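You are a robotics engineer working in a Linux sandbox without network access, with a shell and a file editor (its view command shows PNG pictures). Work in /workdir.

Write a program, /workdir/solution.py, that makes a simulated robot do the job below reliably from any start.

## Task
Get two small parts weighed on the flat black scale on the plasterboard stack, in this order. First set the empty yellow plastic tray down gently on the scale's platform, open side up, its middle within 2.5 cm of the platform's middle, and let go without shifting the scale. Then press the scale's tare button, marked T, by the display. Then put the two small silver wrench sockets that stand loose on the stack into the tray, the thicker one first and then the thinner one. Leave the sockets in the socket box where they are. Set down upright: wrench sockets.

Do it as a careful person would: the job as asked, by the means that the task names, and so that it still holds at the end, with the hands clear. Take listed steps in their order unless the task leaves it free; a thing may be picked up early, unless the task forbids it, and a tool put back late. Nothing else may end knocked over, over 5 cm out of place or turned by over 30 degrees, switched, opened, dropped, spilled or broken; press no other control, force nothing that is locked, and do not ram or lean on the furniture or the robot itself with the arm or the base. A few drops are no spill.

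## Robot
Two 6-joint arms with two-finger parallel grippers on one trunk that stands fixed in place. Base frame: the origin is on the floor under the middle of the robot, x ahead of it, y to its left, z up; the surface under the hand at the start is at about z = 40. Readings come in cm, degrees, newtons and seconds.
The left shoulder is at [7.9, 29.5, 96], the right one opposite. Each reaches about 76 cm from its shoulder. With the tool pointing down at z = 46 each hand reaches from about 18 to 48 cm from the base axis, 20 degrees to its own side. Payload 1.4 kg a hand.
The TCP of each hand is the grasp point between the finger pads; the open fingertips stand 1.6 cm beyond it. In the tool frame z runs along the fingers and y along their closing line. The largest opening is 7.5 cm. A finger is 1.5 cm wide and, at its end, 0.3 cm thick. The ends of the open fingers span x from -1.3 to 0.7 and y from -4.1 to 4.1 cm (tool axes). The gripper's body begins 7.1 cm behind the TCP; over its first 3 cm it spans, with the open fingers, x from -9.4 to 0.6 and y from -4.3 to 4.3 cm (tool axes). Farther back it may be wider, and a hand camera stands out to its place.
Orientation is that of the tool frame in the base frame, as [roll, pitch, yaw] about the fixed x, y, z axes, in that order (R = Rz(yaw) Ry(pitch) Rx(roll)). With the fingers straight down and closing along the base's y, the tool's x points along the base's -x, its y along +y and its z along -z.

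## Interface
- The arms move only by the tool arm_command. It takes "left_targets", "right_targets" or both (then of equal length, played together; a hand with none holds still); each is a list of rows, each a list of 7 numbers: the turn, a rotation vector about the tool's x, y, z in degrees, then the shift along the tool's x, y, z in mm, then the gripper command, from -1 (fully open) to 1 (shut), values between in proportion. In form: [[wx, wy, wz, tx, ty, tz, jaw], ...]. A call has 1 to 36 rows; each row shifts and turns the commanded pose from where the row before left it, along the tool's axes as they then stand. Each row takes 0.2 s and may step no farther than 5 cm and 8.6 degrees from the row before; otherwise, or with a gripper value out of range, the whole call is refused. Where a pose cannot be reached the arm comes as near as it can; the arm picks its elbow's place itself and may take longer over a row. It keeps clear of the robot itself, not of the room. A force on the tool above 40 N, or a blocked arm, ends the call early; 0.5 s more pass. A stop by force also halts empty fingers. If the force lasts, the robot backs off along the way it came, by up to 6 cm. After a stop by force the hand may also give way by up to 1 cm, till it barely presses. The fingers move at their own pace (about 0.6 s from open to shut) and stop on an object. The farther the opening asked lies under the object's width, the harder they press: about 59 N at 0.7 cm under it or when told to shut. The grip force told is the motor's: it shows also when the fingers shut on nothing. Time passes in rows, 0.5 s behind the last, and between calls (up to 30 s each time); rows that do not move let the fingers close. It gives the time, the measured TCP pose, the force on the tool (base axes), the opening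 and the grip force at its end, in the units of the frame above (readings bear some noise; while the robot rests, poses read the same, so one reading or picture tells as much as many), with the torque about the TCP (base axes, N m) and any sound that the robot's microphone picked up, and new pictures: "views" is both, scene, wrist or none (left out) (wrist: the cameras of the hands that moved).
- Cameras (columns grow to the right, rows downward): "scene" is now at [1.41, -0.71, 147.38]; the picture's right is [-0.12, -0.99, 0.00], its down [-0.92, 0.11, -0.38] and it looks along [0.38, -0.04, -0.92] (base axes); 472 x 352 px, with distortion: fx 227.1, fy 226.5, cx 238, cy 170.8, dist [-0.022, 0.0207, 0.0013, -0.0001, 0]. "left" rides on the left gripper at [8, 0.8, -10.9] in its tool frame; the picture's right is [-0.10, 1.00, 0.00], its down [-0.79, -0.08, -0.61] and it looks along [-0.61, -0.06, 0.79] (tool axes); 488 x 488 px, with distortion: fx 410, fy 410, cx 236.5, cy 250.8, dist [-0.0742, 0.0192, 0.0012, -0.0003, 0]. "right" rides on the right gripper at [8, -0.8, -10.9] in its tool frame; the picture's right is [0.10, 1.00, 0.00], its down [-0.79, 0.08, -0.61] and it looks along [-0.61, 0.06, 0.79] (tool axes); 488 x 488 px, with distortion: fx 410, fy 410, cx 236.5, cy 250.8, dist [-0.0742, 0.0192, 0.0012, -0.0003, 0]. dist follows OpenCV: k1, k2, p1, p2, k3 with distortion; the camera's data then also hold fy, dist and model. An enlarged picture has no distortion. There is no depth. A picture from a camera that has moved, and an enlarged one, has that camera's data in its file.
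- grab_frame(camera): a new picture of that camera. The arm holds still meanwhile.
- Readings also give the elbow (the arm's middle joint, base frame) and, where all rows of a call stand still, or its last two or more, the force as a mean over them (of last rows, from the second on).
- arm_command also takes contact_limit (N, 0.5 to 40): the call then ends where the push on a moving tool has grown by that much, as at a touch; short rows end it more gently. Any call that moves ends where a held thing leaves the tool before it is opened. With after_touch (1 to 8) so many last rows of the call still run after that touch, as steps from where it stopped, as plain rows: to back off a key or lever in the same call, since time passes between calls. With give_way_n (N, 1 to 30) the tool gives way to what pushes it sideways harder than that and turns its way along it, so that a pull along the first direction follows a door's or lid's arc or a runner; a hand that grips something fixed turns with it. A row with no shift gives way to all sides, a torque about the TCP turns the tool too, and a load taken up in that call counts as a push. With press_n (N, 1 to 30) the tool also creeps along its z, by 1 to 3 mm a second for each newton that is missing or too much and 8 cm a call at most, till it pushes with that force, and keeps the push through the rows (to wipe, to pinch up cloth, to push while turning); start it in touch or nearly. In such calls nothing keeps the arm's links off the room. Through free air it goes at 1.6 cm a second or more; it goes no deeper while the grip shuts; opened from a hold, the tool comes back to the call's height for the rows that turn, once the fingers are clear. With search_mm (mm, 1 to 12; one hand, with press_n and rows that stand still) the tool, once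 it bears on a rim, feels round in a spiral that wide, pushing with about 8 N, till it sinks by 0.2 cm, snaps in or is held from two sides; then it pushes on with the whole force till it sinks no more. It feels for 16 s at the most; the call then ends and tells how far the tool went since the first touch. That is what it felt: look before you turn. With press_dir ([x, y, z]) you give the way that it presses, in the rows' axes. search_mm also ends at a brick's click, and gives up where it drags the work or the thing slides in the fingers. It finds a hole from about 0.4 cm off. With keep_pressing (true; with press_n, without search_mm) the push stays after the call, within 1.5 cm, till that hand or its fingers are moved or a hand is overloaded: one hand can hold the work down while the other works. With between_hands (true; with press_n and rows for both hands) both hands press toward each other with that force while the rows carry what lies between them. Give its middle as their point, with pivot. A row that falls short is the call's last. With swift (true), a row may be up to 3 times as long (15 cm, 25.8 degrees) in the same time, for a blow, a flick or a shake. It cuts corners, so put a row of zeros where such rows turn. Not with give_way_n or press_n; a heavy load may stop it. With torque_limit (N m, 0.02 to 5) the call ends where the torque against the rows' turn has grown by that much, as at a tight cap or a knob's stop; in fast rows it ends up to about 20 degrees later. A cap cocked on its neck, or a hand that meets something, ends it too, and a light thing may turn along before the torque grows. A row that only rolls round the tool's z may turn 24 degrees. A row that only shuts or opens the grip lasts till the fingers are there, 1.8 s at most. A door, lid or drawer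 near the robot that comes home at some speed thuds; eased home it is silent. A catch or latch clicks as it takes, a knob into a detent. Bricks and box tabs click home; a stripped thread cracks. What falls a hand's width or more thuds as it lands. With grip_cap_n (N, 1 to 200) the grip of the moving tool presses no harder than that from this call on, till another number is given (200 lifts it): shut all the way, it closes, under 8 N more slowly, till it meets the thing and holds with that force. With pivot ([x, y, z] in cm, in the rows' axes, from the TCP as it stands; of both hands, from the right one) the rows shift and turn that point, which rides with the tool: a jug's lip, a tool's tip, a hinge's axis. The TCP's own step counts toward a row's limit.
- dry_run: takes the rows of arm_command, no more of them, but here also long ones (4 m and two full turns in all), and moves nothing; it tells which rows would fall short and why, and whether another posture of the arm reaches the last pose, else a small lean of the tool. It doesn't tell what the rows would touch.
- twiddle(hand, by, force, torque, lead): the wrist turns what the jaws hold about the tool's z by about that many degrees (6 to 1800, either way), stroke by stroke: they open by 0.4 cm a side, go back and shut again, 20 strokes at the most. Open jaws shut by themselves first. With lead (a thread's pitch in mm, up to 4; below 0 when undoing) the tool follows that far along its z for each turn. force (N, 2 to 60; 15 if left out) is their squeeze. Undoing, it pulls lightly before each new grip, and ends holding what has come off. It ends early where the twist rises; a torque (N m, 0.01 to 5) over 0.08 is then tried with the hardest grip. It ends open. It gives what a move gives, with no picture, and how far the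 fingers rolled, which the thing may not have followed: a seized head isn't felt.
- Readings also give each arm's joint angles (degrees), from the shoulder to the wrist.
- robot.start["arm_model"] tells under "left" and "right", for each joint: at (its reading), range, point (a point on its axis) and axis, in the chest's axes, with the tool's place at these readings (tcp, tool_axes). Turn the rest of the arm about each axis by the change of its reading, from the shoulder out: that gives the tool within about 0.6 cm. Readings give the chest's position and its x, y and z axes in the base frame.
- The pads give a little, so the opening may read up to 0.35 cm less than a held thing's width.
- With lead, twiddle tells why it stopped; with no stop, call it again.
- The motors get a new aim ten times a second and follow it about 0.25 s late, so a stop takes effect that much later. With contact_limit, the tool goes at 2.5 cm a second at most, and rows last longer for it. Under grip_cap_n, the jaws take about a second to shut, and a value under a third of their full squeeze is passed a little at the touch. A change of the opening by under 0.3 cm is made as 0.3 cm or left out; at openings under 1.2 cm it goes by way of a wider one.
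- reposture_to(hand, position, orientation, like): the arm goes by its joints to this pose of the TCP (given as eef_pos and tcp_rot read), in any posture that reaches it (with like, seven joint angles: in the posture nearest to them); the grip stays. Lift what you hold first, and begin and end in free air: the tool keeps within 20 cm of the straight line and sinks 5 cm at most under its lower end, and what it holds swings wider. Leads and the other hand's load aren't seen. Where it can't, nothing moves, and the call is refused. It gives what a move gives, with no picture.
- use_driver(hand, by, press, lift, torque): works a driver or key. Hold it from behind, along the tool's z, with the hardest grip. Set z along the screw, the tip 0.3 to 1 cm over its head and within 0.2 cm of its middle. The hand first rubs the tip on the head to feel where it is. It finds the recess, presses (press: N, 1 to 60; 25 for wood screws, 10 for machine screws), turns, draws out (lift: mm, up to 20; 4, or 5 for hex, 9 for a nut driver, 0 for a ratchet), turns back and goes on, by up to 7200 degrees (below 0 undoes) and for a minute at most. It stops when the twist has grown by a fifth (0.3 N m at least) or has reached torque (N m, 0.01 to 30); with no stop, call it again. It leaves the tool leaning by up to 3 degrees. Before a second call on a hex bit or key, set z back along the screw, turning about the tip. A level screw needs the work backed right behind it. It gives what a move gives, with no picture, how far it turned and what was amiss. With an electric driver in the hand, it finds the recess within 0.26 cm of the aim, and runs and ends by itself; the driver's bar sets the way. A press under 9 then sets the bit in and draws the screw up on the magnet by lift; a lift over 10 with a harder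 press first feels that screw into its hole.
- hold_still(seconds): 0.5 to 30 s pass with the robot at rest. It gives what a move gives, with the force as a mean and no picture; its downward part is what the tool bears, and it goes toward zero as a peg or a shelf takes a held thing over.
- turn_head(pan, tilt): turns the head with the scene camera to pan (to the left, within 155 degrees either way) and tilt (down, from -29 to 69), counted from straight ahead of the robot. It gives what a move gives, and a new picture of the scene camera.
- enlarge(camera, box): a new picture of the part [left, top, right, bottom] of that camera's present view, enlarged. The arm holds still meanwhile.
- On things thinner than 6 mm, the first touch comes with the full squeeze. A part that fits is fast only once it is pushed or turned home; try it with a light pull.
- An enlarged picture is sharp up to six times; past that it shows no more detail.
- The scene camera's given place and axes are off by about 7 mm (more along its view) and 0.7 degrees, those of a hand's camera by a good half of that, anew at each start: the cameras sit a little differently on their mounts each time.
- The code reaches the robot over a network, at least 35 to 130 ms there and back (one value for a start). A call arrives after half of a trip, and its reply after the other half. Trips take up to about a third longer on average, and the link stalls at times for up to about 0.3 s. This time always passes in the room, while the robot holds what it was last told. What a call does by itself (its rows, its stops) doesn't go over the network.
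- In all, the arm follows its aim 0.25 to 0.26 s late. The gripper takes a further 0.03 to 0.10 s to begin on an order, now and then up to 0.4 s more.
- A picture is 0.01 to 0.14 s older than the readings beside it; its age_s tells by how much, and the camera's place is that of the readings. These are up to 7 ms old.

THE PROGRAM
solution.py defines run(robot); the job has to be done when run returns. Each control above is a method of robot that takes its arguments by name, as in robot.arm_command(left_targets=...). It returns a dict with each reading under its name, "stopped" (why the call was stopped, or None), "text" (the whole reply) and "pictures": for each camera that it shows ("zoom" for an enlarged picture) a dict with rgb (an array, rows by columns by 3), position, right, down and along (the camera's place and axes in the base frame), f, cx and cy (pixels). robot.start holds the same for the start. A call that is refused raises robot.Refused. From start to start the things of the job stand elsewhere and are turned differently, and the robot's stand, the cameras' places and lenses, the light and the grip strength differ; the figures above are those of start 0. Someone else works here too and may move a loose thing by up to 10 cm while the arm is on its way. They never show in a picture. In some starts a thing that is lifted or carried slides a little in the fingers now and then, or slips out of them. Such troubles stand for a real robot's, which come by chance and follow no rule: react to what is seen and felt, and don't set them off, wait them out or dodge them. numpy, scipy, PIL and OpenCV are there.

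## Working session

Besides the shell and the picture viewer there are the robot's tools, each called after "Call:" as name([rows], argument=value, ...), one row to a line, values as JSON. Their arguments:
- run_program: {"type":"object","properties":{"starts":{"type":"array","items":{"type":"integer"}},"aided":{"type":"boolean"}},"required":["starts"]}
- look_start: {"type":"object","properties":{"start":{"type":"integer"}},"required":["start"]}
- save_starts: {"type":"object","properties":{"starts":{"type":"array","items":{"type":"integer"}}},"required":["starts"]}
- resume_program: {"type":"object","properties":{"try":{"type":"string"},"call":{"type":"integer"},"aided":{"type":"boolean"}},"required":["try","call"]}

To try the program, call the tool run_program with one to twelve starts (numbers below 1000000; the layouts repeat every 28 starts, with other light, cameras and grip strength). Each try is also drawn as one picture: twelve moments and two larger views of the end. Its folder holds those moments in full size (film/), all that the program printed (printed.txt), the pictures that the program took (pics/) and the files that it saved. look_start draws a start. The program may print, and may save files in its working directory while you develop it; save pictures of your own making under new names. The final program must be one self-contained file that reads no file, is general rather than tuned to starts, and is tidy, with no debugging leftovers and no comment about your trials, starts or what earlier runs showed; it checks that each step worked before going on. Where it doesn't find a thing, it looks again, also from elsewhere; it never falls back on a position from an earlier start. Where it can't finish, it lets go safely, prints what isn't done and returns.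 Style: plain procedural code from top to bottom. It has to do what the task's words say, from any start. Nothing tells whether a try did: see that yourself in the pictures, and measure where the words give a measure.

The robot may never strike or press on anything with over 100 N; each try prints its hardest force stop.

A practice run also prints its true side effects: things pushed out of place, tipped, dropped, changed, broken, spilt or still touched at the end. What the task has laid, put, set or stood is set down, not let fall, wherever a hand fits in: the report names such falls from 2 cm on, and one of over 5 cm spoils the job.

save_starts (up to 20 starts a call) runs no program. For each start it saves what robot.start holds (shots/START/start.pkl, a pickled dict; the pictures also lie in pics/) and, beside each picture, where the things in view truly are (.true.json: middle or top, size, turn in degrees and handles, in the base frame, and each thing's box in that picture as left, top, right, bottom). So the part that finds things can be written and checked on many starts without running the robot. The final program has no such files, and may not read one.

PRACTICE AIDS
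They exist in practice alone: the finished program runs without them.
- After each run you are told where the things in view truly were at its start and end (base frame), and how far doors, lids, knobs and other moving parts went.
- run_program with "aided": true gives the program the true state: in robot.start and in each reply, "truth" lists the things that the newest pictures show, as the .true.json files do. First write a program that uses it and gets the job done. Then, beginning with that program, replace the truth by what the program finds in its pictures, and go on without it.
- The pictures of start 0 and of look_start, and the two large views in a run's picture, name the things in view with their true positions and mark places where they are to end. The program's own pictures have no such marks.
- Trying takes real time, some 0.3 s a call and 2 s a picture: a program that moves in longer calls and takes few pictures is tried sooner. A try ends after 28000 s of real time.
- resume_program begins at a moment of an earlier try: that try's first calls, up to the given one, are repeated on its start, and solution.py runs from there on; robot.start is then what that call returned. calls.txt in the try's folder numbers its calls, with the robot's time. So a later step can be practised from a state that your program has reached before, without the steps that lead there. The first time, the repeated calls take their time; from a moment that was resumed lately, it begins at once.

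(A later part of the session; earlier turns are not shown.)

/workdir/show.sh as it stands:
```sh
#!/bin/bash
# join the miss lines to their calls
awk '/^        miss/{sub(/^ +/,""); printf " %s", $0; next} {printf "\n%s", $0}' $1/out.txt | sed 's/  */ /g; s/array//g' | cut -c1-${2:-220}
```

Call:
run_program(starts=[15,16,17,19,20,21,22,23,24,25], aided=true)

```text
start 15: the program ran to its end; ended at 27 s after 26 calls; force stops 0; side effects: none; picture: runs/016_start15/film.png
truly, at the start (base frame, cm): tees tray middle [55.7, -30.9, 42.2], turned -178.0 degrees; mixing scale pan top [49.0, -1.8, 41.8], turned -178.0 degrees; mixing scale tare button middle [43.3, 8.4, 41.9], slid to -0.0 (shut 0.0, open 0.2); wrench socket middle [53.4, 14.2, 41.3], turned -164.0 degrees; tees tray top [55.7, -30.9, 40.3], turned -178.0 degrees; wrench socket middle [41.9, 16.6, 41.3], turned 154.0 degrees; mixing scale middle [49.0, 0.0, 40.9], turned -178.0 degrees; grey wire offcut middle [52.9, 32.7, 40.7]; twin and earth drum middle [44.2, 44.0, 45.5], turned -150.0 degrees
truly, at the end (base frame, cm): tees tray middle [62.7, -30.7, 42.2], turned -175.0 degrees; mixing scale pan top [49.0, -1.8, 41.8], turned -178.0 degrees; wrench socket middle [53.4, 14.2, 41.3], turned -164.0 degrees; tees tray top [62.7, -30.7, 40.3], turned -175.0 degrees; wrench socket middle [41.9, 16.6, 41.3], turned 154.0 degrees; twin and earth drum middle [44.2, 44.0, 45.5], turned -150.0 degrees; grey wire offcut middle [52.9, 32.7, 40.7]; battery pack middle [53.4, -62.9, 43.8], turned -176.0 degrees
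truly, parts that move: mixing scale tare button slides from 0 (shut) to 2 (open) mm: -0 at the start, -0 to -0 on the way, -0 at the end
Traceback (most recent call last):
  File "solution.py", line 1031, in run
    _run(_Proxy(robot))
    ~~~~^^^^^^^^^^^^^^^
  File "solution.py", line 952, in run
    set_tray(bot)
    ~~~~~~~~^^^^^
  File "solution.py", line 773, in set_tray
    hand, pinch, flipped = plan_tray(bot)
                           ~~~~~~~~~^^^^^
  File "solution.py", line 693, in plan_tray
    give_up("the tray lies out of reach")
    ~~~~~~~^^^^^^^^^^^^^^^^^^^^^^^^^^^^^^
  File "solution.py", line 48, in give_up
    raise Stuck(reason)
<run_path>.Stuck: the tray lies out of reach

start 16: the program ran to its end; ended at 120 s after 110 calls; force stops 0; side effects: none; picture: runs/016_start16/film.png
truly, at the start (base frame, cm): tees tray middle [56.3, -18.1, 42.2], turned -178.0 degrees; mixing scale pan top [49.1, 3.2, 41.8], turned -178.0 degrees; mixing scale tare button middle [43.3, 13.4, 41.9], slid to -0.0 (shut 0.0, open 0.2); wrench socket middle [35.9, 16.3, 41.3], turned -110.0 degrees; tees tray top [56.3, -18.1, 40.3], turned -178.0 degrees; wrench socket middle [33.7, 30.9, 41.3], turned 87.0 degrees; mixing scale middle [49.0, 5.0, 40.9], turned -178.0 degrees; battery pack middle [53.4, -57.9, 43.8], turned -176.0 degrees; grey wire offcut middle [52.9, 37.7, 40.7]; twin and earth drum middle [44.2, 49.0, 45.5], turned -150.0 degrees; angle grinder middle [69.3, -56.3, 46.0], turned -176.0 degrees; angle grinder switch middle [71.7, -56.6, 46.8], slid to 0.0 (shut 0.0, open 1.2)
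truly, at the end (base frame, cm): tees tray middle [49.0, 1.7, 44.0], turned -178.0 degrees; mixing scale pan top [49.1, 3.2, 41.8], turned -178.0 degrees; mixing scale tare button middle [43.3, 13.4, 41.9], slid to -0.0 (shut 0.0, open 0.2); wrench socket middle [44.6, 7.1, 43.5], turned -109.0 degrees; tees tray top [49.0, 1.7, 42.1], turned -178.0 degrees; wrench socket middle [44.8, 2.4, 43.5], turned 84.0 degrees; twin and earth drum middle [44.2, 49.0, 45.5], turned -150.0 degrees; battery pack middle [53.4, -57.9, 43.8], turned -176.0 degrees; grey wire offcut middle [52.9, 37.7, 40.7]
truly, parts that move: mixing scale tare button slides from 0 (shut) to 2 (open) mm: -0 at the start, -0 to 2 on the way, -0 at the end; angle grinder switch slides from 0 (shut) to 12 (open) mm: 0 at the start, 0 to 0 on the way, 0 at the end; bare grinder spindle turns from 0 (shut) to 360 (open) degrees: -0 at the start, -0 to -0 on the way, -0 at the end; black tool case lid turns from 0 (shut) to 105 (open) degrees: -0 at the start, -0 to -0 on the way, -0 at the end

start 17: the program ran to its end; ended at 124 s after 110 calls; force stops 0; side effects: none; picture: runs/016_start17/film.png
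truly, at the start (base frame, cm): tees tray middle [47.8, -31.1, 42.2], turned -178.0 degrees; mixing scale pan top [44.0, 3.2, 41.8], turned -178.0 degrees; mixing scale tare button middle [38.3, 13.4, 41.9], slid to -0.0 (shut 0.0, open 0.2); wrench socket middle [45.4, 20.4, 41.3], turned -132.0 degrees; tees tray top [47.8, -31.1, 40.3], turned -178.0 degrees; wrench socket middle [29.0, 25.5, 41.3], turned 48.0 degrees; battery pack middle [48.4, -57.9, 43.8], turned -176.0 degrees; mixing scale middle [44.0, 5.0, 40.9], turned -178.0 degrees; angle grinder middle [64.3, -56.3, 46.0], turned -176.0 degrees; angle grinder switch middle [66.8, -56.6, 46.8], slid to 0.0 (shut 0.0, open 1.2); grey wire offcut middle [47.9, 37.7, 40.7]
truly, at the end (base frame, cm): tees tray middle [44.1, 1.8, 44.0], turned -179.0 degrees; mixing scale pan top [44.0, 3.2, 41.8], turned -178.0 degrees; mixing scale tare button middle [38.3, 13.4, 41.9], slid to -0.0 (shut 0.0, open 0.2); wrench socket middle [39.9, 7.1, 43.5], turned -132.0 degrees; tees tray top [44.1, 1.8, 42.1], turned -179.0 degrees; wrench socket middle [40.2, 2.6, 43.5], turned 45.0 degrees; twin and earth drum middle [39.2, 49.0, 45.5], turned -150.0 degrees; battery pack middle [48.4, -57.9, 43.8], turned -176.0 degrees; grey wire offcut middle [47.9, 37.7, 40.7]
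truly, parts that move: mixing scale tare button slides from 0 (shut) to 2 (open) mm: -0 at the start, -0 to 2 on the way, -0 at the end; angle grinder switch slides from 0 (shut) to 12 (open) mm: 0 at the start, 0 to 0 on the way, 0 at the end; bare grinder spindle turns from 0 (shut) to 360 (open) degrees: -0 at the start, -0 to -0 on the way, -0 at the end; black tool case lid turns from 0 (shut) to 105 (open) degrees: -0 at the start, -0 to -0 on the way, -0 at the end; black tool case handle turns from 0 (shut) to 90 (open) degrees: -0 at the start, -0 to -0 on the way, -0 at the end

start 19: the program ran to its end; ended at 129 s after 114 calls; force stops 0; side effects: none; picture: runs/016_start19/film.png
truly, at the start (base frame, cm): tees tray middle [51.0, -28.7, 42.2], turned -178.0 degrees; mixing scale pan top [44.0, 3.2, 41.8], turned -178.0 degrees; mixing scale tare button middle [38.3, 13.4, 41.9], slid to -0.0 (shut 0.0, open 0.2); wrench socket middle [46.4, 19.2, 41.3], turned -107.0 degrees; tees tray top [51.0, -28.7, 40.3], turned -178.0 degrees; wrench socket middle [35.6, 21.1, 41.3], turned 5.0 degrees; mixing scale middle [44.0, 5.0, 40.9], turned -178.0 degrees; battery pack middle [48.4, -57.9, 43.8], turned -176.0 degrees; grey wire offcut middle [47.9, 37.7, 40.7]; angle grinder middle [64.3, -56.3, 46.0], turned -176.0 degrees; twin and earth drum middle [39.2, 49.0, 45.5], turned -150.0 degrees; bare grinder spindle middle [74.4, -51.0, 43.3], turned to -0.0 degrees (shut 0.0, open 360.0)
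truly, at the end (base frame, cm): tees tray middle [43.6, 1.8, 44.0], turned -178.0 degrees; mixing scale pan top [44.0, 3.2, 41.8], turned -178.0 degrees; mixing scale tare button middle [38.3, 13.4, 41.9], slid to -0.0 (shut 0.0, open 0.2); wrench socket middle [39.2, 7.2, 43.5], turned -108.0 degrees; tees tray top [43.6, 1.8, 42.1], turned -178.0 degrees; wrench socket middle [39.5, 2.7, 43.5], turned 2.0 degrees; twin and earth drum middle [39.2, 49.0, 45.5], turned -150.0 degrees; battery pack middle [48.4, -57.9, 43.8], turned -176.0 degrees; grey wire offcut middle [47.9, 37.7, 40.7]; angle grinder middle [64.3, -56.3, 46.0], turned -176.0 degrees
truly, parts that move: mixing scale tare button slides from 0 (shut) to 2 (open) mm: -0 at the start, -0 to 2 on the way, -0 at the end; bare grinder spindle turns from 0 (shut) to 360 (open) degrees: -0 at the start, -0 to -0 on the way, -0 at the end; black tool case lid turns from 0 (shut) to 105 (open) degrees: -0 at the start, -0 to -0 on the way, -0 at the end; black tool case handle turns from 0 (shut) to 90 (open) degrees: -0 at the start, -0 to -0 on the way, -0 at the end

start 20: the program ran to its end; ended at 129 s after 117 calls; force stops 0; side effects: none; picture: runs/016_start20/film.png
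truly, at the start (base frame, cm): tees tray middle [58.2, -19.2, 42.2], turned -178.0 degrees; mixing scale pan top [49.0, 8.2, 41.8], turned -178.0 degrees; mixing scale tare button middle [43.3, 18.4, 41.9], slid to -0.0 (shut 0.0, open 0.2); wrench socket middle [47.0, 24.0, 41.3], turned -180.0 degrees; tees tray top [58.2, -19.2, 40.3], turned -178.0 degrees; wrench socket middle [37.0, 28.4, 41.3], turned 56.0 degrees; mixing scale middle [49.0, 10.0, 40.9], turned -178.0 degrees; battery pack middle [53.4, -52.9, 43.8], turned -176.0 degrees; grey wire offcut middle [52.9, 42.7, 40.7]; twin and earth drum middle [44.2, 54.0, 45.5], turned -150.0 degrees; angle grinder middle [69.3, -51.3, 46.0], turned -176.0 degrees; angle grinder switch middle [71.8, -51.6, 46.8], slid to 0.0 (shut 0.0, open 1.2)
truly, at the end (base frame, cm): tees tray middle [49.4, 7.0, 44.0], turned -179.0 degrees; mixing scale pan top [49.0, 8.2, 41.8], turned -178.0 degrees; mixing scale tare button middle [43.3, 18.4, 41.9], slid to -0.0 (shut 0.0, open 0.2); wrench socket middle [45.2, 12.5, 43.5], turned -180.0 degrees; tees tray top [49.4, 7.0, 42.1], turned -179.0 degrees; wrench socket middle [45.6, 7.7, 43.5], turned 55.0 degrees; twin and earth drum middle [44.2, 54.0, 45.5], turned -150.0 degrees; battery pack middle [53.4, -52.9, 43.8], turned -176.0 degrees; grey wire offcut middle [52.9, 42.7, 40.7]
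truly, parts that move: mixing scale tare button slides from 0 (shut) to 2 (open) mm: -0 at the start, -0 to 2 on the way, -0 at the end; angle grinder switch slides from 0 (shut) to 12 (open) mm: 0 at the start, 0 to 0 on the way, 0 at the end; bare grinder spindle turns from 0 (shut) to 360 (open) degrees: -0 at the start, -0 to -0 on the way, -0 at the end; black tool case lid turns from 0 (shut) to 105 (open) degrees: -0 at the start, -0 to -0 on the way, -0 at the end; black tool case handle turns from 0 (shut) to 90 (open) degrees: -0 at the start, -0 to -0 on the way, -0 at the end

start 21: the program ran to its end; ended at 325 s after 390 calls; force stops 9, the hardest at 46 N; side effects: none; picture: runs/016_start21/film.png
truly, at the start (base frame, cm): tees tray middle [52.4, -19.0, 42.2], turned -178.0 degrees; mixing scale pan top [49.0, 8.2, 41.8], turned -178.0 degrees; mixing scale tare button middle [43.3, 18.4, 41.9], slid to -0.0 (shut 0.0, open 0.2); wrench socket middle [39.5, 25.3, 41.3], turned -125.0 degrees; tees tray top [52.4, -19.0, 40.3], turned -178.0 degrees; wrench socket middle [36.7, 37.1, 41.3], turned 8.0 degrees; battery pack middle [53.4, -52.9, 43.8], turned -176.0 degrees; mixing scale middle [49.0, 10.0, 40.9], turned -178.0 degrees; grey wire offcut middle [52.9, 42.7, 40.7]; twin and earth drum middle [44.2, 54.0, 45.5], turned -150.0 degrees; angle grinder middle [69.3, -51.3, 46.0], turned -176.0 degrees
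truly, at the end (base frame, cm): tees tray middle [51.5, 1.4, 44.0], turned -171.0 degrees; mixing scale pan top [49.0, 8.2, 41.8], turned -178.0 degrees; mixing scale tare button middle [43.3, 18.4, 41.9], slid to -0.0 (shut 0.0, open 0.2); wrench socket middle [46.3, 14.3, 43.1], turned -130.0 degrees; tees tray top [51.5, 1.4, 42.1], turned -171.0 degrees; wrench socket middle [36.7, 37.1, 41.3], turned 8.0 degrees; twin and earth drum middle [44.2, 54.1, 45.5], turned -150.0 degrees; battery pack middle [53.4, -52.9, 43.8], turned -176.0 degrees; grey wire offcut middle [52.9, 42.7, 40.7]
truly, parts that move: mixing scale tare button slides from 0 (shut) to 2 (open) mm: -0 at the start, -0 to 2 on the way, -0 at the end; angle grinder switch slides from 0 (shut) to 12 (open) mm: 0 at the start, 0 to 0 on the way, 0 at the end; bare grinder spindle turns from 0 (shut) to 360 (open) degrees: -0 at the start, -0 to -0 on the way, -0 at the end; black tool case lid turns from 0 (shut) to 105 (open) degrees: -0 at the start, -0 to -0 on the way, -0 at the end; black tool case handle turns from 0 (shut) to 90 (open) degrees: -0 at the start, -0 to -0 on the way, -0 at the end
Traceback (most recent call last):
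  File "solution.py", line 1031, in run
    _run(_Proxy(robot))
    ~~~~^^^^^^^^^^^^^^^
  File "solution.py", line 954, in run
    load_tray(bot)
    ~~~~~~~~~^^^^^
  File "solution.py", line 941, in load_tray
    give_up("the sockets would not stay in the tray")
    ~~~~~~~^^^^^^^^^^^^^^^^^^^^^^^^^^^^^^^^^^^^^^^^^^
  File "solution.py", line 48, in give_up
    raise Stuck(reason)
<run_path>.Stuck: the sockets would not stay in the tray

start 22: the program ran to its end; ended at 120 s after 108 calls; force stops 0; side effects: none; picture: runs/016_start22/film.png
truly, at the start (base frame, cm): tees tray middle [48.7, -21.8, 42.2], turned -178.0 degrees; mixing scale pan top [49.0, 3.2, 41.8], turned -178.0 degrees; mixing scale tare button middle [43.3, 13.4, 41.9], slid to -0.0 (shut 0.0, open 0.2); wrench socket middle [47.0, 19.0, 41.3], turned -180.0 degrees; tees tray top [48.7, -21.8, 40.3], turned -178.0 degrees; wrench socket middle [32.4, 30.7, 41.3], turned 107.0 degrees; grey wire offcut middle [52.9, 37.7, 40.7]; twin and earth drum middle [44.2, 49.0, 45.5], turned -150.0 degrees; mixing scale middle [49.0, 5.0, 40.9], turned -178.0 degrees
truly, at the end (base frame, cm): tees tray middle [48.7, 2.0, 44.0], turned -178.0 degrees; mixing scale pan top [49.0, 3.6, 41.8], turned -179.0 degrees; mixing scale tare button middle [43.4, 13.9, 41.9], slid to -0.0 (shut 0.0, open 0.2); wrench socket middle [44.4, 7.4, 43.5], turned -164.0 degrees; tees tray top [48.7, 2.0, 42.1], turned -178.0 degrees; wrench socket middle [44.6, 2.7, 43.5], turned 104.0 degrees; twin and earth drum middle [44.2, 49.0, 45.5], turned -150.0 degrees; battery pack middle [53.4, -57.9, 43.8], turned -176.0 degrees; grey wire offcut middle [52.9, 37.7, 40.7]
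truly, parts that move: mixing scale tare button slides from 0 (shut) to 2 (open) mm: -0 at the start, -0 to 2 on the way, -0 at the end; bare grinder spindle turns from 0 (shut) to 360 (open) degrees: -0 at the start, -0 to -0 on the way, -0 at the end; black tool case lid turns from 0 (shut) to 105 (open) degrees: -0 at the start, -0 to -0 on the way, -0 at the end; black tool case handle turns from 0 (shut) to 90 (open) degrees: -0 at the start, -0 to -0 on the way, -0 at the end

start 23: the program ran to its end; ended at 120 s after 110 calls; force stops 0; side effects: none; picture: runs/016_start23/film.png
truly, at the start (base frame, cm): tees tray middle [48.0, -30.9, 42.2], turned -178.0 degrees; mixing scale pan top [44.1, 3.2, 41.8], turned -178.0 degrees; mixing scale tare button middle [38.3, 13.4, 41.9], slid to -0.0 (shut 0.0, open 0.2); wrench socket middle [42.0, 19.0, 41.3], turned 180.0 degrees; tees tray top [48.0, -30.9, 40.3], turned -178.0 degrees; wrench socket middle [27.8, 18.7, 41.3], turned -69.0 degrees; mixing scale middle [44.0, 5.0, 40.9], turned -178.0 degrees; grey wire offcut middle [47.9, 37.7, 40.7]; battery pack middle [48.4, -57.9, 43.8], turned -176.0 degrees; twin and earth drum middle [39.2, 49.0, 45.5], turned -150.0 degrees; black tool case lid middle [82.9, 6.0, 52.6], turned to -0.0 degrees (shut 0.0, open 105.0); angle grinder middle [64.3, -56.3, 46.0], turned -176.0 degrees
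truly, at the end (base frame, cm): tees tray middle [44.1, 1.9, 44.0], turned -179.0 degrees; mixing scale pan top [44.1, 3.2, 41.8], turned -178.0 degrees; mixing scale tare button middle [38.3, 13.4, 41.9], slid to -0.0 (shut 0.0, open 0.2); wrench socket middle [39.8, 7.4, 43.5], turned 180.0 degrees; tees tray top [44.1, 1.9, 42.1], turned -179.0 degrees; wrench socket middle [40.0, 3.0, 43.5], turned -78.0 degrees; twin and earth drum middle [39.2, 49.0, 45.5], turned -150.0 degrees; battery pack middle [48.4, -57.9, 43.8], turned -176.0 degrees; grey wire offcut middle [47.9, 37.7, 40.7]
truly, parts that move: mixing scale tare button slides from 0 (shut) to 2 (open) mm: -0 at the start, -0 to 2 on the way, -0 at the end; black tool case lid turns from 0 (shut) to 105 (open) degrees: -0 at the start, -0 to -0 on the way, -0 at the end; black tool case handle turns from 0 (shut) to 90 (open) degrees: -0 at the start, -0 to -0 on the way, -0 at the end

start 24: the program ran to its end; ended at 124 s after 109 calls; force stops 0; side effects: none; picture: runs/016_start24/film.png
truly, at the start (base frame, cm): tees tray middle [48.7, -23.6, 42.2], turned -178.0 degrees; mixing scale pan top [54.1, 3.2, 41.8], turned -178.0 degrees; mixing scale tare button middle [48.3, 13.4, 41.9], slid to -0.0 (shut 0.0, open 0.2); wrench socket middle [53.0, 21.5, 41.3], turned 99.0 degrees; tees tray top [48.7, -23.6, 40.3], turned -178.0 degrees; wrench socket middle [40.1, 28.7, 41.3], turned 47.0 degrees; mixing scale middle [54.0, 5.0, 40.9], turned -178.0 degrees; grey wire offcut middle [57.9, 37.7, 40.7]; twin and earth drum middle [49.2, 49.0, 45.5], turned -150.0 degrees
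truly, at the end (base frame, cm): tees tray middle [54.3, 1.8, 44.0], turned -179.0 degrees; mixing scale pan top [54.1, 3.2, 41.8], turned -178.0 degrees; mixing scale tare button middle [48.3, 13.4, 41.9], slid to -0.0 (shut 0.0, open 0.2); wrench socket middle [50.9, 6.7, 43.5], turned 100.0 degrees; tees tray top [54.3, 1.8, 42.1], turned -179.0 degrees; wrench socket middle [50.8, 2.5, 43.5], turned 48.0 degrees; twin and earth drum middle [49.2, 49.0, 45.5], turned -150.0 degrees; grey wire offcut middle [57.9, 37.7, 40.7]; battery pack middle [58.4, -57.9, 43.8], turned -176.0 degrees
truly, parts that move: mixing scale tare button slides from 0 (shut) to 2 (open) mm: -0 at the start, -0 to 2 on the way, -0 at the end; angle grinder switch slides from 0 (shut) to 12 (open) mm: 0 at the start, 0 to 0 on the way, 0 at the end; black tool case lid turns from 0 (shut) to 105 (open) degrees: -0 at the start, -0 to -0 on the way, -0 at the end; black tool case handle turns from 0 (shut) to 90 (open) degrees: -0 at the start, -0 to -0 on the way, -0 at the end

start 25: the program ran to its end; ended at 29 s after 26 calls; force stops 0; side effects: none; picture: runs/016_start25/film.png
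truly, at the start (base frame, cm): tees tray middle [55.6, -28.2, 42.2], turned -178.0 degrees; mixing scale pan top [49.0, 3.2, 41.8], turned -178.0 degrees; mixing scale tare button middle [43.3, 13.4, 41.9], slid to -0.0 (shut 0.0, open 0.2); wrench socket middle [52.4, 19.1, 41.3], turned -105.0 degrees; tees tray top [55.6, -28.2, 40.3], turned -178.0 degrees; wrench socket middle [41.3, 20.1, 41.3], turned 122.0 degrees; mixing scale middle [49.0, 5.0, 40.9], turned -178.0 degrees; battery pack middle [53.4, -57.9, 43.8], turned -176.0 degrees; grey wire offcut middle [52.9, 37.7, 40.7]; twin and earth drum middle [44.2, 49.0, 45.5], turned -150.0 degrees
truly, at the end (base frame, cm): tees tray middle [61.9, -27.4, 42.2], turned -173.0 degrees; mixing scale pan top [49.0, 3.2, 41.8], turned -178.0 degrees; mixing scale tare button middle [43.3, 13.4, 41.9], slid to -0.0 (shut 0.0, open 0.2); wrench socket middle [52.4, 19.1, 41.3], turned -105.0 degrees; tees tray top [61.9, -27.4, 40.3], turned -173.0 degrees; wrench socket middle [41.3, 20.1, 41.3], turned 122.0 degrees; twin and earth drum middle [44.2, 49.0, 45.5], turned -150.0 degrees; battery pack middle [53.4, -57.9, 43.8], turned -176.0 degrees; grey wire offcut middle [52.9, 37.7, 40.7]
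truly, parts that move: mixing scale tare button slides from 0 (shut) to 2 (open) mm: -0 at the start, -0 to -0 on the way, -0 at the end; bare grinder spindle turns from 0 (shut) to 360 (open) degrees: -0 at the start, -0 to -0 on the way, -0 at the end
Traceback (most recent call last):
  File "solution.py", line 1031, in run
    _run(_Proxy(robot))
    ~~~~^^^^^^^^^^^^^^^
  File "solution.py", line 952, in run
    set_tray(bot)
    ~~~~~~~~^^^^^
  File "solution.py", line 773, in set_tray
    hand, pinch, flipped = plan_tray(bot)
                           ~~~~~~~~~^^^^^
  File "solution.py", line 693, in plan_tray
    give_up("the tray lies out of reach")
    ~~~~~~~^^^^^^^^^^^^^^^^^^^^^^^^^^^^^^
  File "solution.py", line 48, in give_up
    raise Stuck(reason)
<run_path>.Stuck: the tray lies out of reach
```

```bash
cd /workdir && ./show.sh runs/016_start21 250 | awk '/socket plan/{n++} n==1' | sed "s/'TRUE', //g; s/(2.3, [^)]*)//" | cut -c1-240 | head -36
```

```text
[91] socket plan 1.2 0.4 left 36 15 [-3.5 5.5 0.4] 0
 .92 90.1 l 10 [44.16, 57.47, 57.39] F [-1.3, -1.8, 4.2] w 3.81 0.1 miss [0.2 0.48 0.2 ] [-0.3 -0.2 0.4]
 .93 91.8 l 7 [46.35, 58.18, 53.66] F [0.0, 0.7, 0.5] w 3.81 0.0 stopped in row 6 (left hand): the force on the tool passed its limit at 40 N (the readings are from after the stop); the commanded pose is now the measured one ['stops so far:
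 .94 92.8 l 2 [46.26, 58.14, 53.59] F [0.0, -0.5, 0.4] w 4.2 0.0 ['stops so far: 1, the hardest at 40 N']
 .95 94.0 l 2 [46.32, 58.05, 53.6] F [-0.5, -0.2, 1.4] w 4.9 0.1 ['stops so far: 1, the hardest at 40 N']
 .96 96.1 l 7 [46.01, 57.82, 58.63] F [2.6, 2.1, -3.2] w 4.9 0.0 ['stops so far: 1, the hardest at 40 N'] miss [-0.31 -0.23 -0.47] [ 0.4 0.9 -0.2]
 .97 98.5 l 9 [30.82, 43.4, 72.04] F [3.0, 2.4, -4.0] w 4.9 0.0 ['stops so far: 1, the hardest at 40 N'] miss [ 0.04 -0.23 0.35] [ 0.3 0.2 -0.1]
[117] hole [38.2 25.9 40. ] 1.85 0.64
[118] hole [38.3 26. 40. ] 1.78 0.78
[119] hole [38.2 25.9 40. ] 1.86 0.64
[120] hole [35.4 37.7 40. ] 1.53 0.75
```

```bash
cd /workdir && ./show.sh runs/016_start22 230 | awk '/spare/{n++} n==1' | sed "s/'TRUE', //g" | cut -c1-200 | head -36; grep -a "tray in scale" runs/016_start22/out.txt
```

```text
[13] spare 2.0 right 0 0.0 20
 .14 13.9 r 11 [45.5, -32.2, 57.11] F [-1.3, -0.1, 3.1] w 7.5 0.0 miss [-0.21 -0.12 0.11] [ 0. 0.2 -0.2]
 .15 16.1 r 8 [39.54, -32.15, 50.84] F [0.5, 0.3, 2.4] w 7.5 0.0 miss [ 0.11 0.04 -0.16] [-0.2 0.3 0.1]
[16] on tray ('err', [1.19, -0.09, -0.49], [-2.3, 2.4, -3.2])
 .17 17.7 r 5 [44.4, -31.84, 47.82] F [-2.0, -0.5, 3.9] w 7.5 0.1 miss [-0.32 0.25 -0.18] [-0.2 -0.1 -0. ]
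[18] on tray ('err', [1.22, -0.56, -0.45], [-2.0, 2.5, -3.2])
 .19 19.6 r 6 [48.59, -31.17, 43.39] F [-3.8, -0.5, 5.1] w 7.5 0.1 miss [-0.15 0.38 -0.15] [-0.2 0.4 -0.1]
[20] on tray ('err', [1.25, -0.78, -0.53], [-1.1, 2.7, -3.0])
 .21 21.1 r 2 [48.52, -31.27, 43.34] F [-3.5, 0.7, 3.7] w 2.03 0.0 
 .22 22.2 r 2 {'grip_cap_n': 200} [48.54, -31.21, 43.32] F [-2.8, -0.3, 4.2] w 0.25 56.6 
 .23 23.6 r 4 [47.97, -31.22, 47.46] F [2.3, -0.3, -4.8] w 0.25 56.4 miss [-0.57 -0.01 -0.44] [0.3 0.9 0. ]
[24] tray [ -0.9 -23.61 2.32] [-0.2 0.9 0. ] 0.25 [([48.0, -21.8, 46.2], -178.0, [43.7, 48.7])]
 .25 26.3 r 10 [48.75, -19.83, 47.91] F [-4.0, -1.7, 3.0] w 0.25 57.5 miss [-0.01 -0.42 0.1 ] [ 1.2 -0.1 -0.5]
[26] tray [ 0.23 -13. 2.18] [-3.7 -0.1 -0.1] 0.25 [([48.9, -11.1, 46.2], -178.0, [43.3, 49.0])]
 .27 29.2 r 11 [48.39, -7.36, 47.6] F [-5.1, -3.0, 4.0] w 0.25 57.1 miss [-0.15 -0.29 0.02] [ 0.4 0.1 -0.2]
[28] tray [ 0.05 -0.98 2.12] [-1.9 0.1 -0.1] 0.25 [([48.7, 0.8, 46.1], -178.0, [43.6, 48.5])]
 .29 30.4 r 2 [48.95, -6.17, 46.73] F [-9.4, -5.2, 8.4] w 0.25 57.2 miss [-0.02 -0. 0. ] [ 0.1 -0.2 -0. ]
[30] tray [0.69 0.24 1.49] [-0.1 -0.2 -0.3] 0.25 [([49.3, 2.0, 45.4], -178.0, [43.0, 47.9])]
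 .31 31.5 r 2 [48.95, -6.05, 45.77] F [-8.0, -4.8, 6.9] w 0.25 56.7 miss [ 0.02 0.03 -0.15] [-0. 0.2 0.1]
[32] tray [0.61 0.4 0.65] [0.7 0.2 0.2] 0.25 [([49.3, 2.1, 44.6], -178.0, [42.2, 47.0])]
 .33 33.2 r 5 [48.49, -6.15, 45.42] F [6.2, 2.1, -4.5] w 0.25 56.7 miss [0.19 0.26 0.2 ] [-0.4 0. 0. ]
[34] down [([48.7, 2.0, 44.2], -178.0, [41.8, 46.6])]
 .35 34.3 r 2 [48.52, -6.11, 45.49] F [1.4, -0.7, -0.5] w 0.69 0.0 
 .36 35.4 r 2 [48.52, -6.08, 45.49] F [1.1, 0.8, -0.8] w 2.29 0.0 
 .37 37.4 r 7 [48.47, -6.16, 50.68] F [5.4, 2.8, -6.3] w 2.29 0.3 miss [-0.05 -0.08 -0.31] [-0. 0. -0.1]
 .38 38.8 r 4 [46.78, -6.21, 57.03] F [4.1, 2.2, -4.9] w 2.29 0.1 miss [-0.01 0.19 0.01] [-0.1 0.2 -0.1]
 .39 42.4 r 15 [30.88, -44.29, 71.29] F [-0.7, 0.7, -1.5] w 2.29 0.0 miss [-0.44 0.01 -0.25] [-0.4 -0.5 0.3]
[40] tray in scale [-0.41 -1.55 0. ] 1.2 [([48.7, 2.0, 44.0], -178.0, [41.8, 46.3])]
[40] button plan 2.0 15 left
 .41 46.1 l 15 [41.31, 15.31, 56.85] F [-1.0, 0.1, 0.9] w 0.0 44.5 miss [ 0.04 0.11 -0.15] [-0. -0.3 0.2]
 .42 47.7 l 5 [42.08, 14.7, 52.58] F [-2.3, 0.7, 3.4] w 0.0 43.8 miss [ 0.03 0.15 -0.11] [-0.3 -0. 0.2]
[43] on tray ('err', [0.6, 0.65, -1.43], [1.8, -0.8, 2.6])
[43] button 0.99 ('err', [0.7, -0.4, -1.21], [1.8, -0.8, 2.6]) off [-1.48 0.41 9.83]
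 .44 50.0 l 8 [43.6, 14.32, 45.76] F [-2.6, 1.1, 3.9] w 0.0 43.5 miss [ 0.08 -0.03 0.03] [ 0.2 0. -0.1]
[45] on tray ('err', [0.93, -0.63, -1.16], [1.9, -0.6, 3.0])
[45] button 0.98 ('err', [1.07, -0.48, -1.22], [1.9, -0.6, 3.0]) off [-0.27 -0.14 2.97]
[40] tray in scale [-0.41 -1.55  0.  ] 1.2 ['TRUE', ([48.7, 2.0, 44.0], -178.0, [41.8, 46.3])]
[52] tray in scale [-0.4  -1.55  0.  ] 1.3 ['TRUE', ([48.7, 2.0, 44.0], -178.0, [41.8, 46.3])]
```

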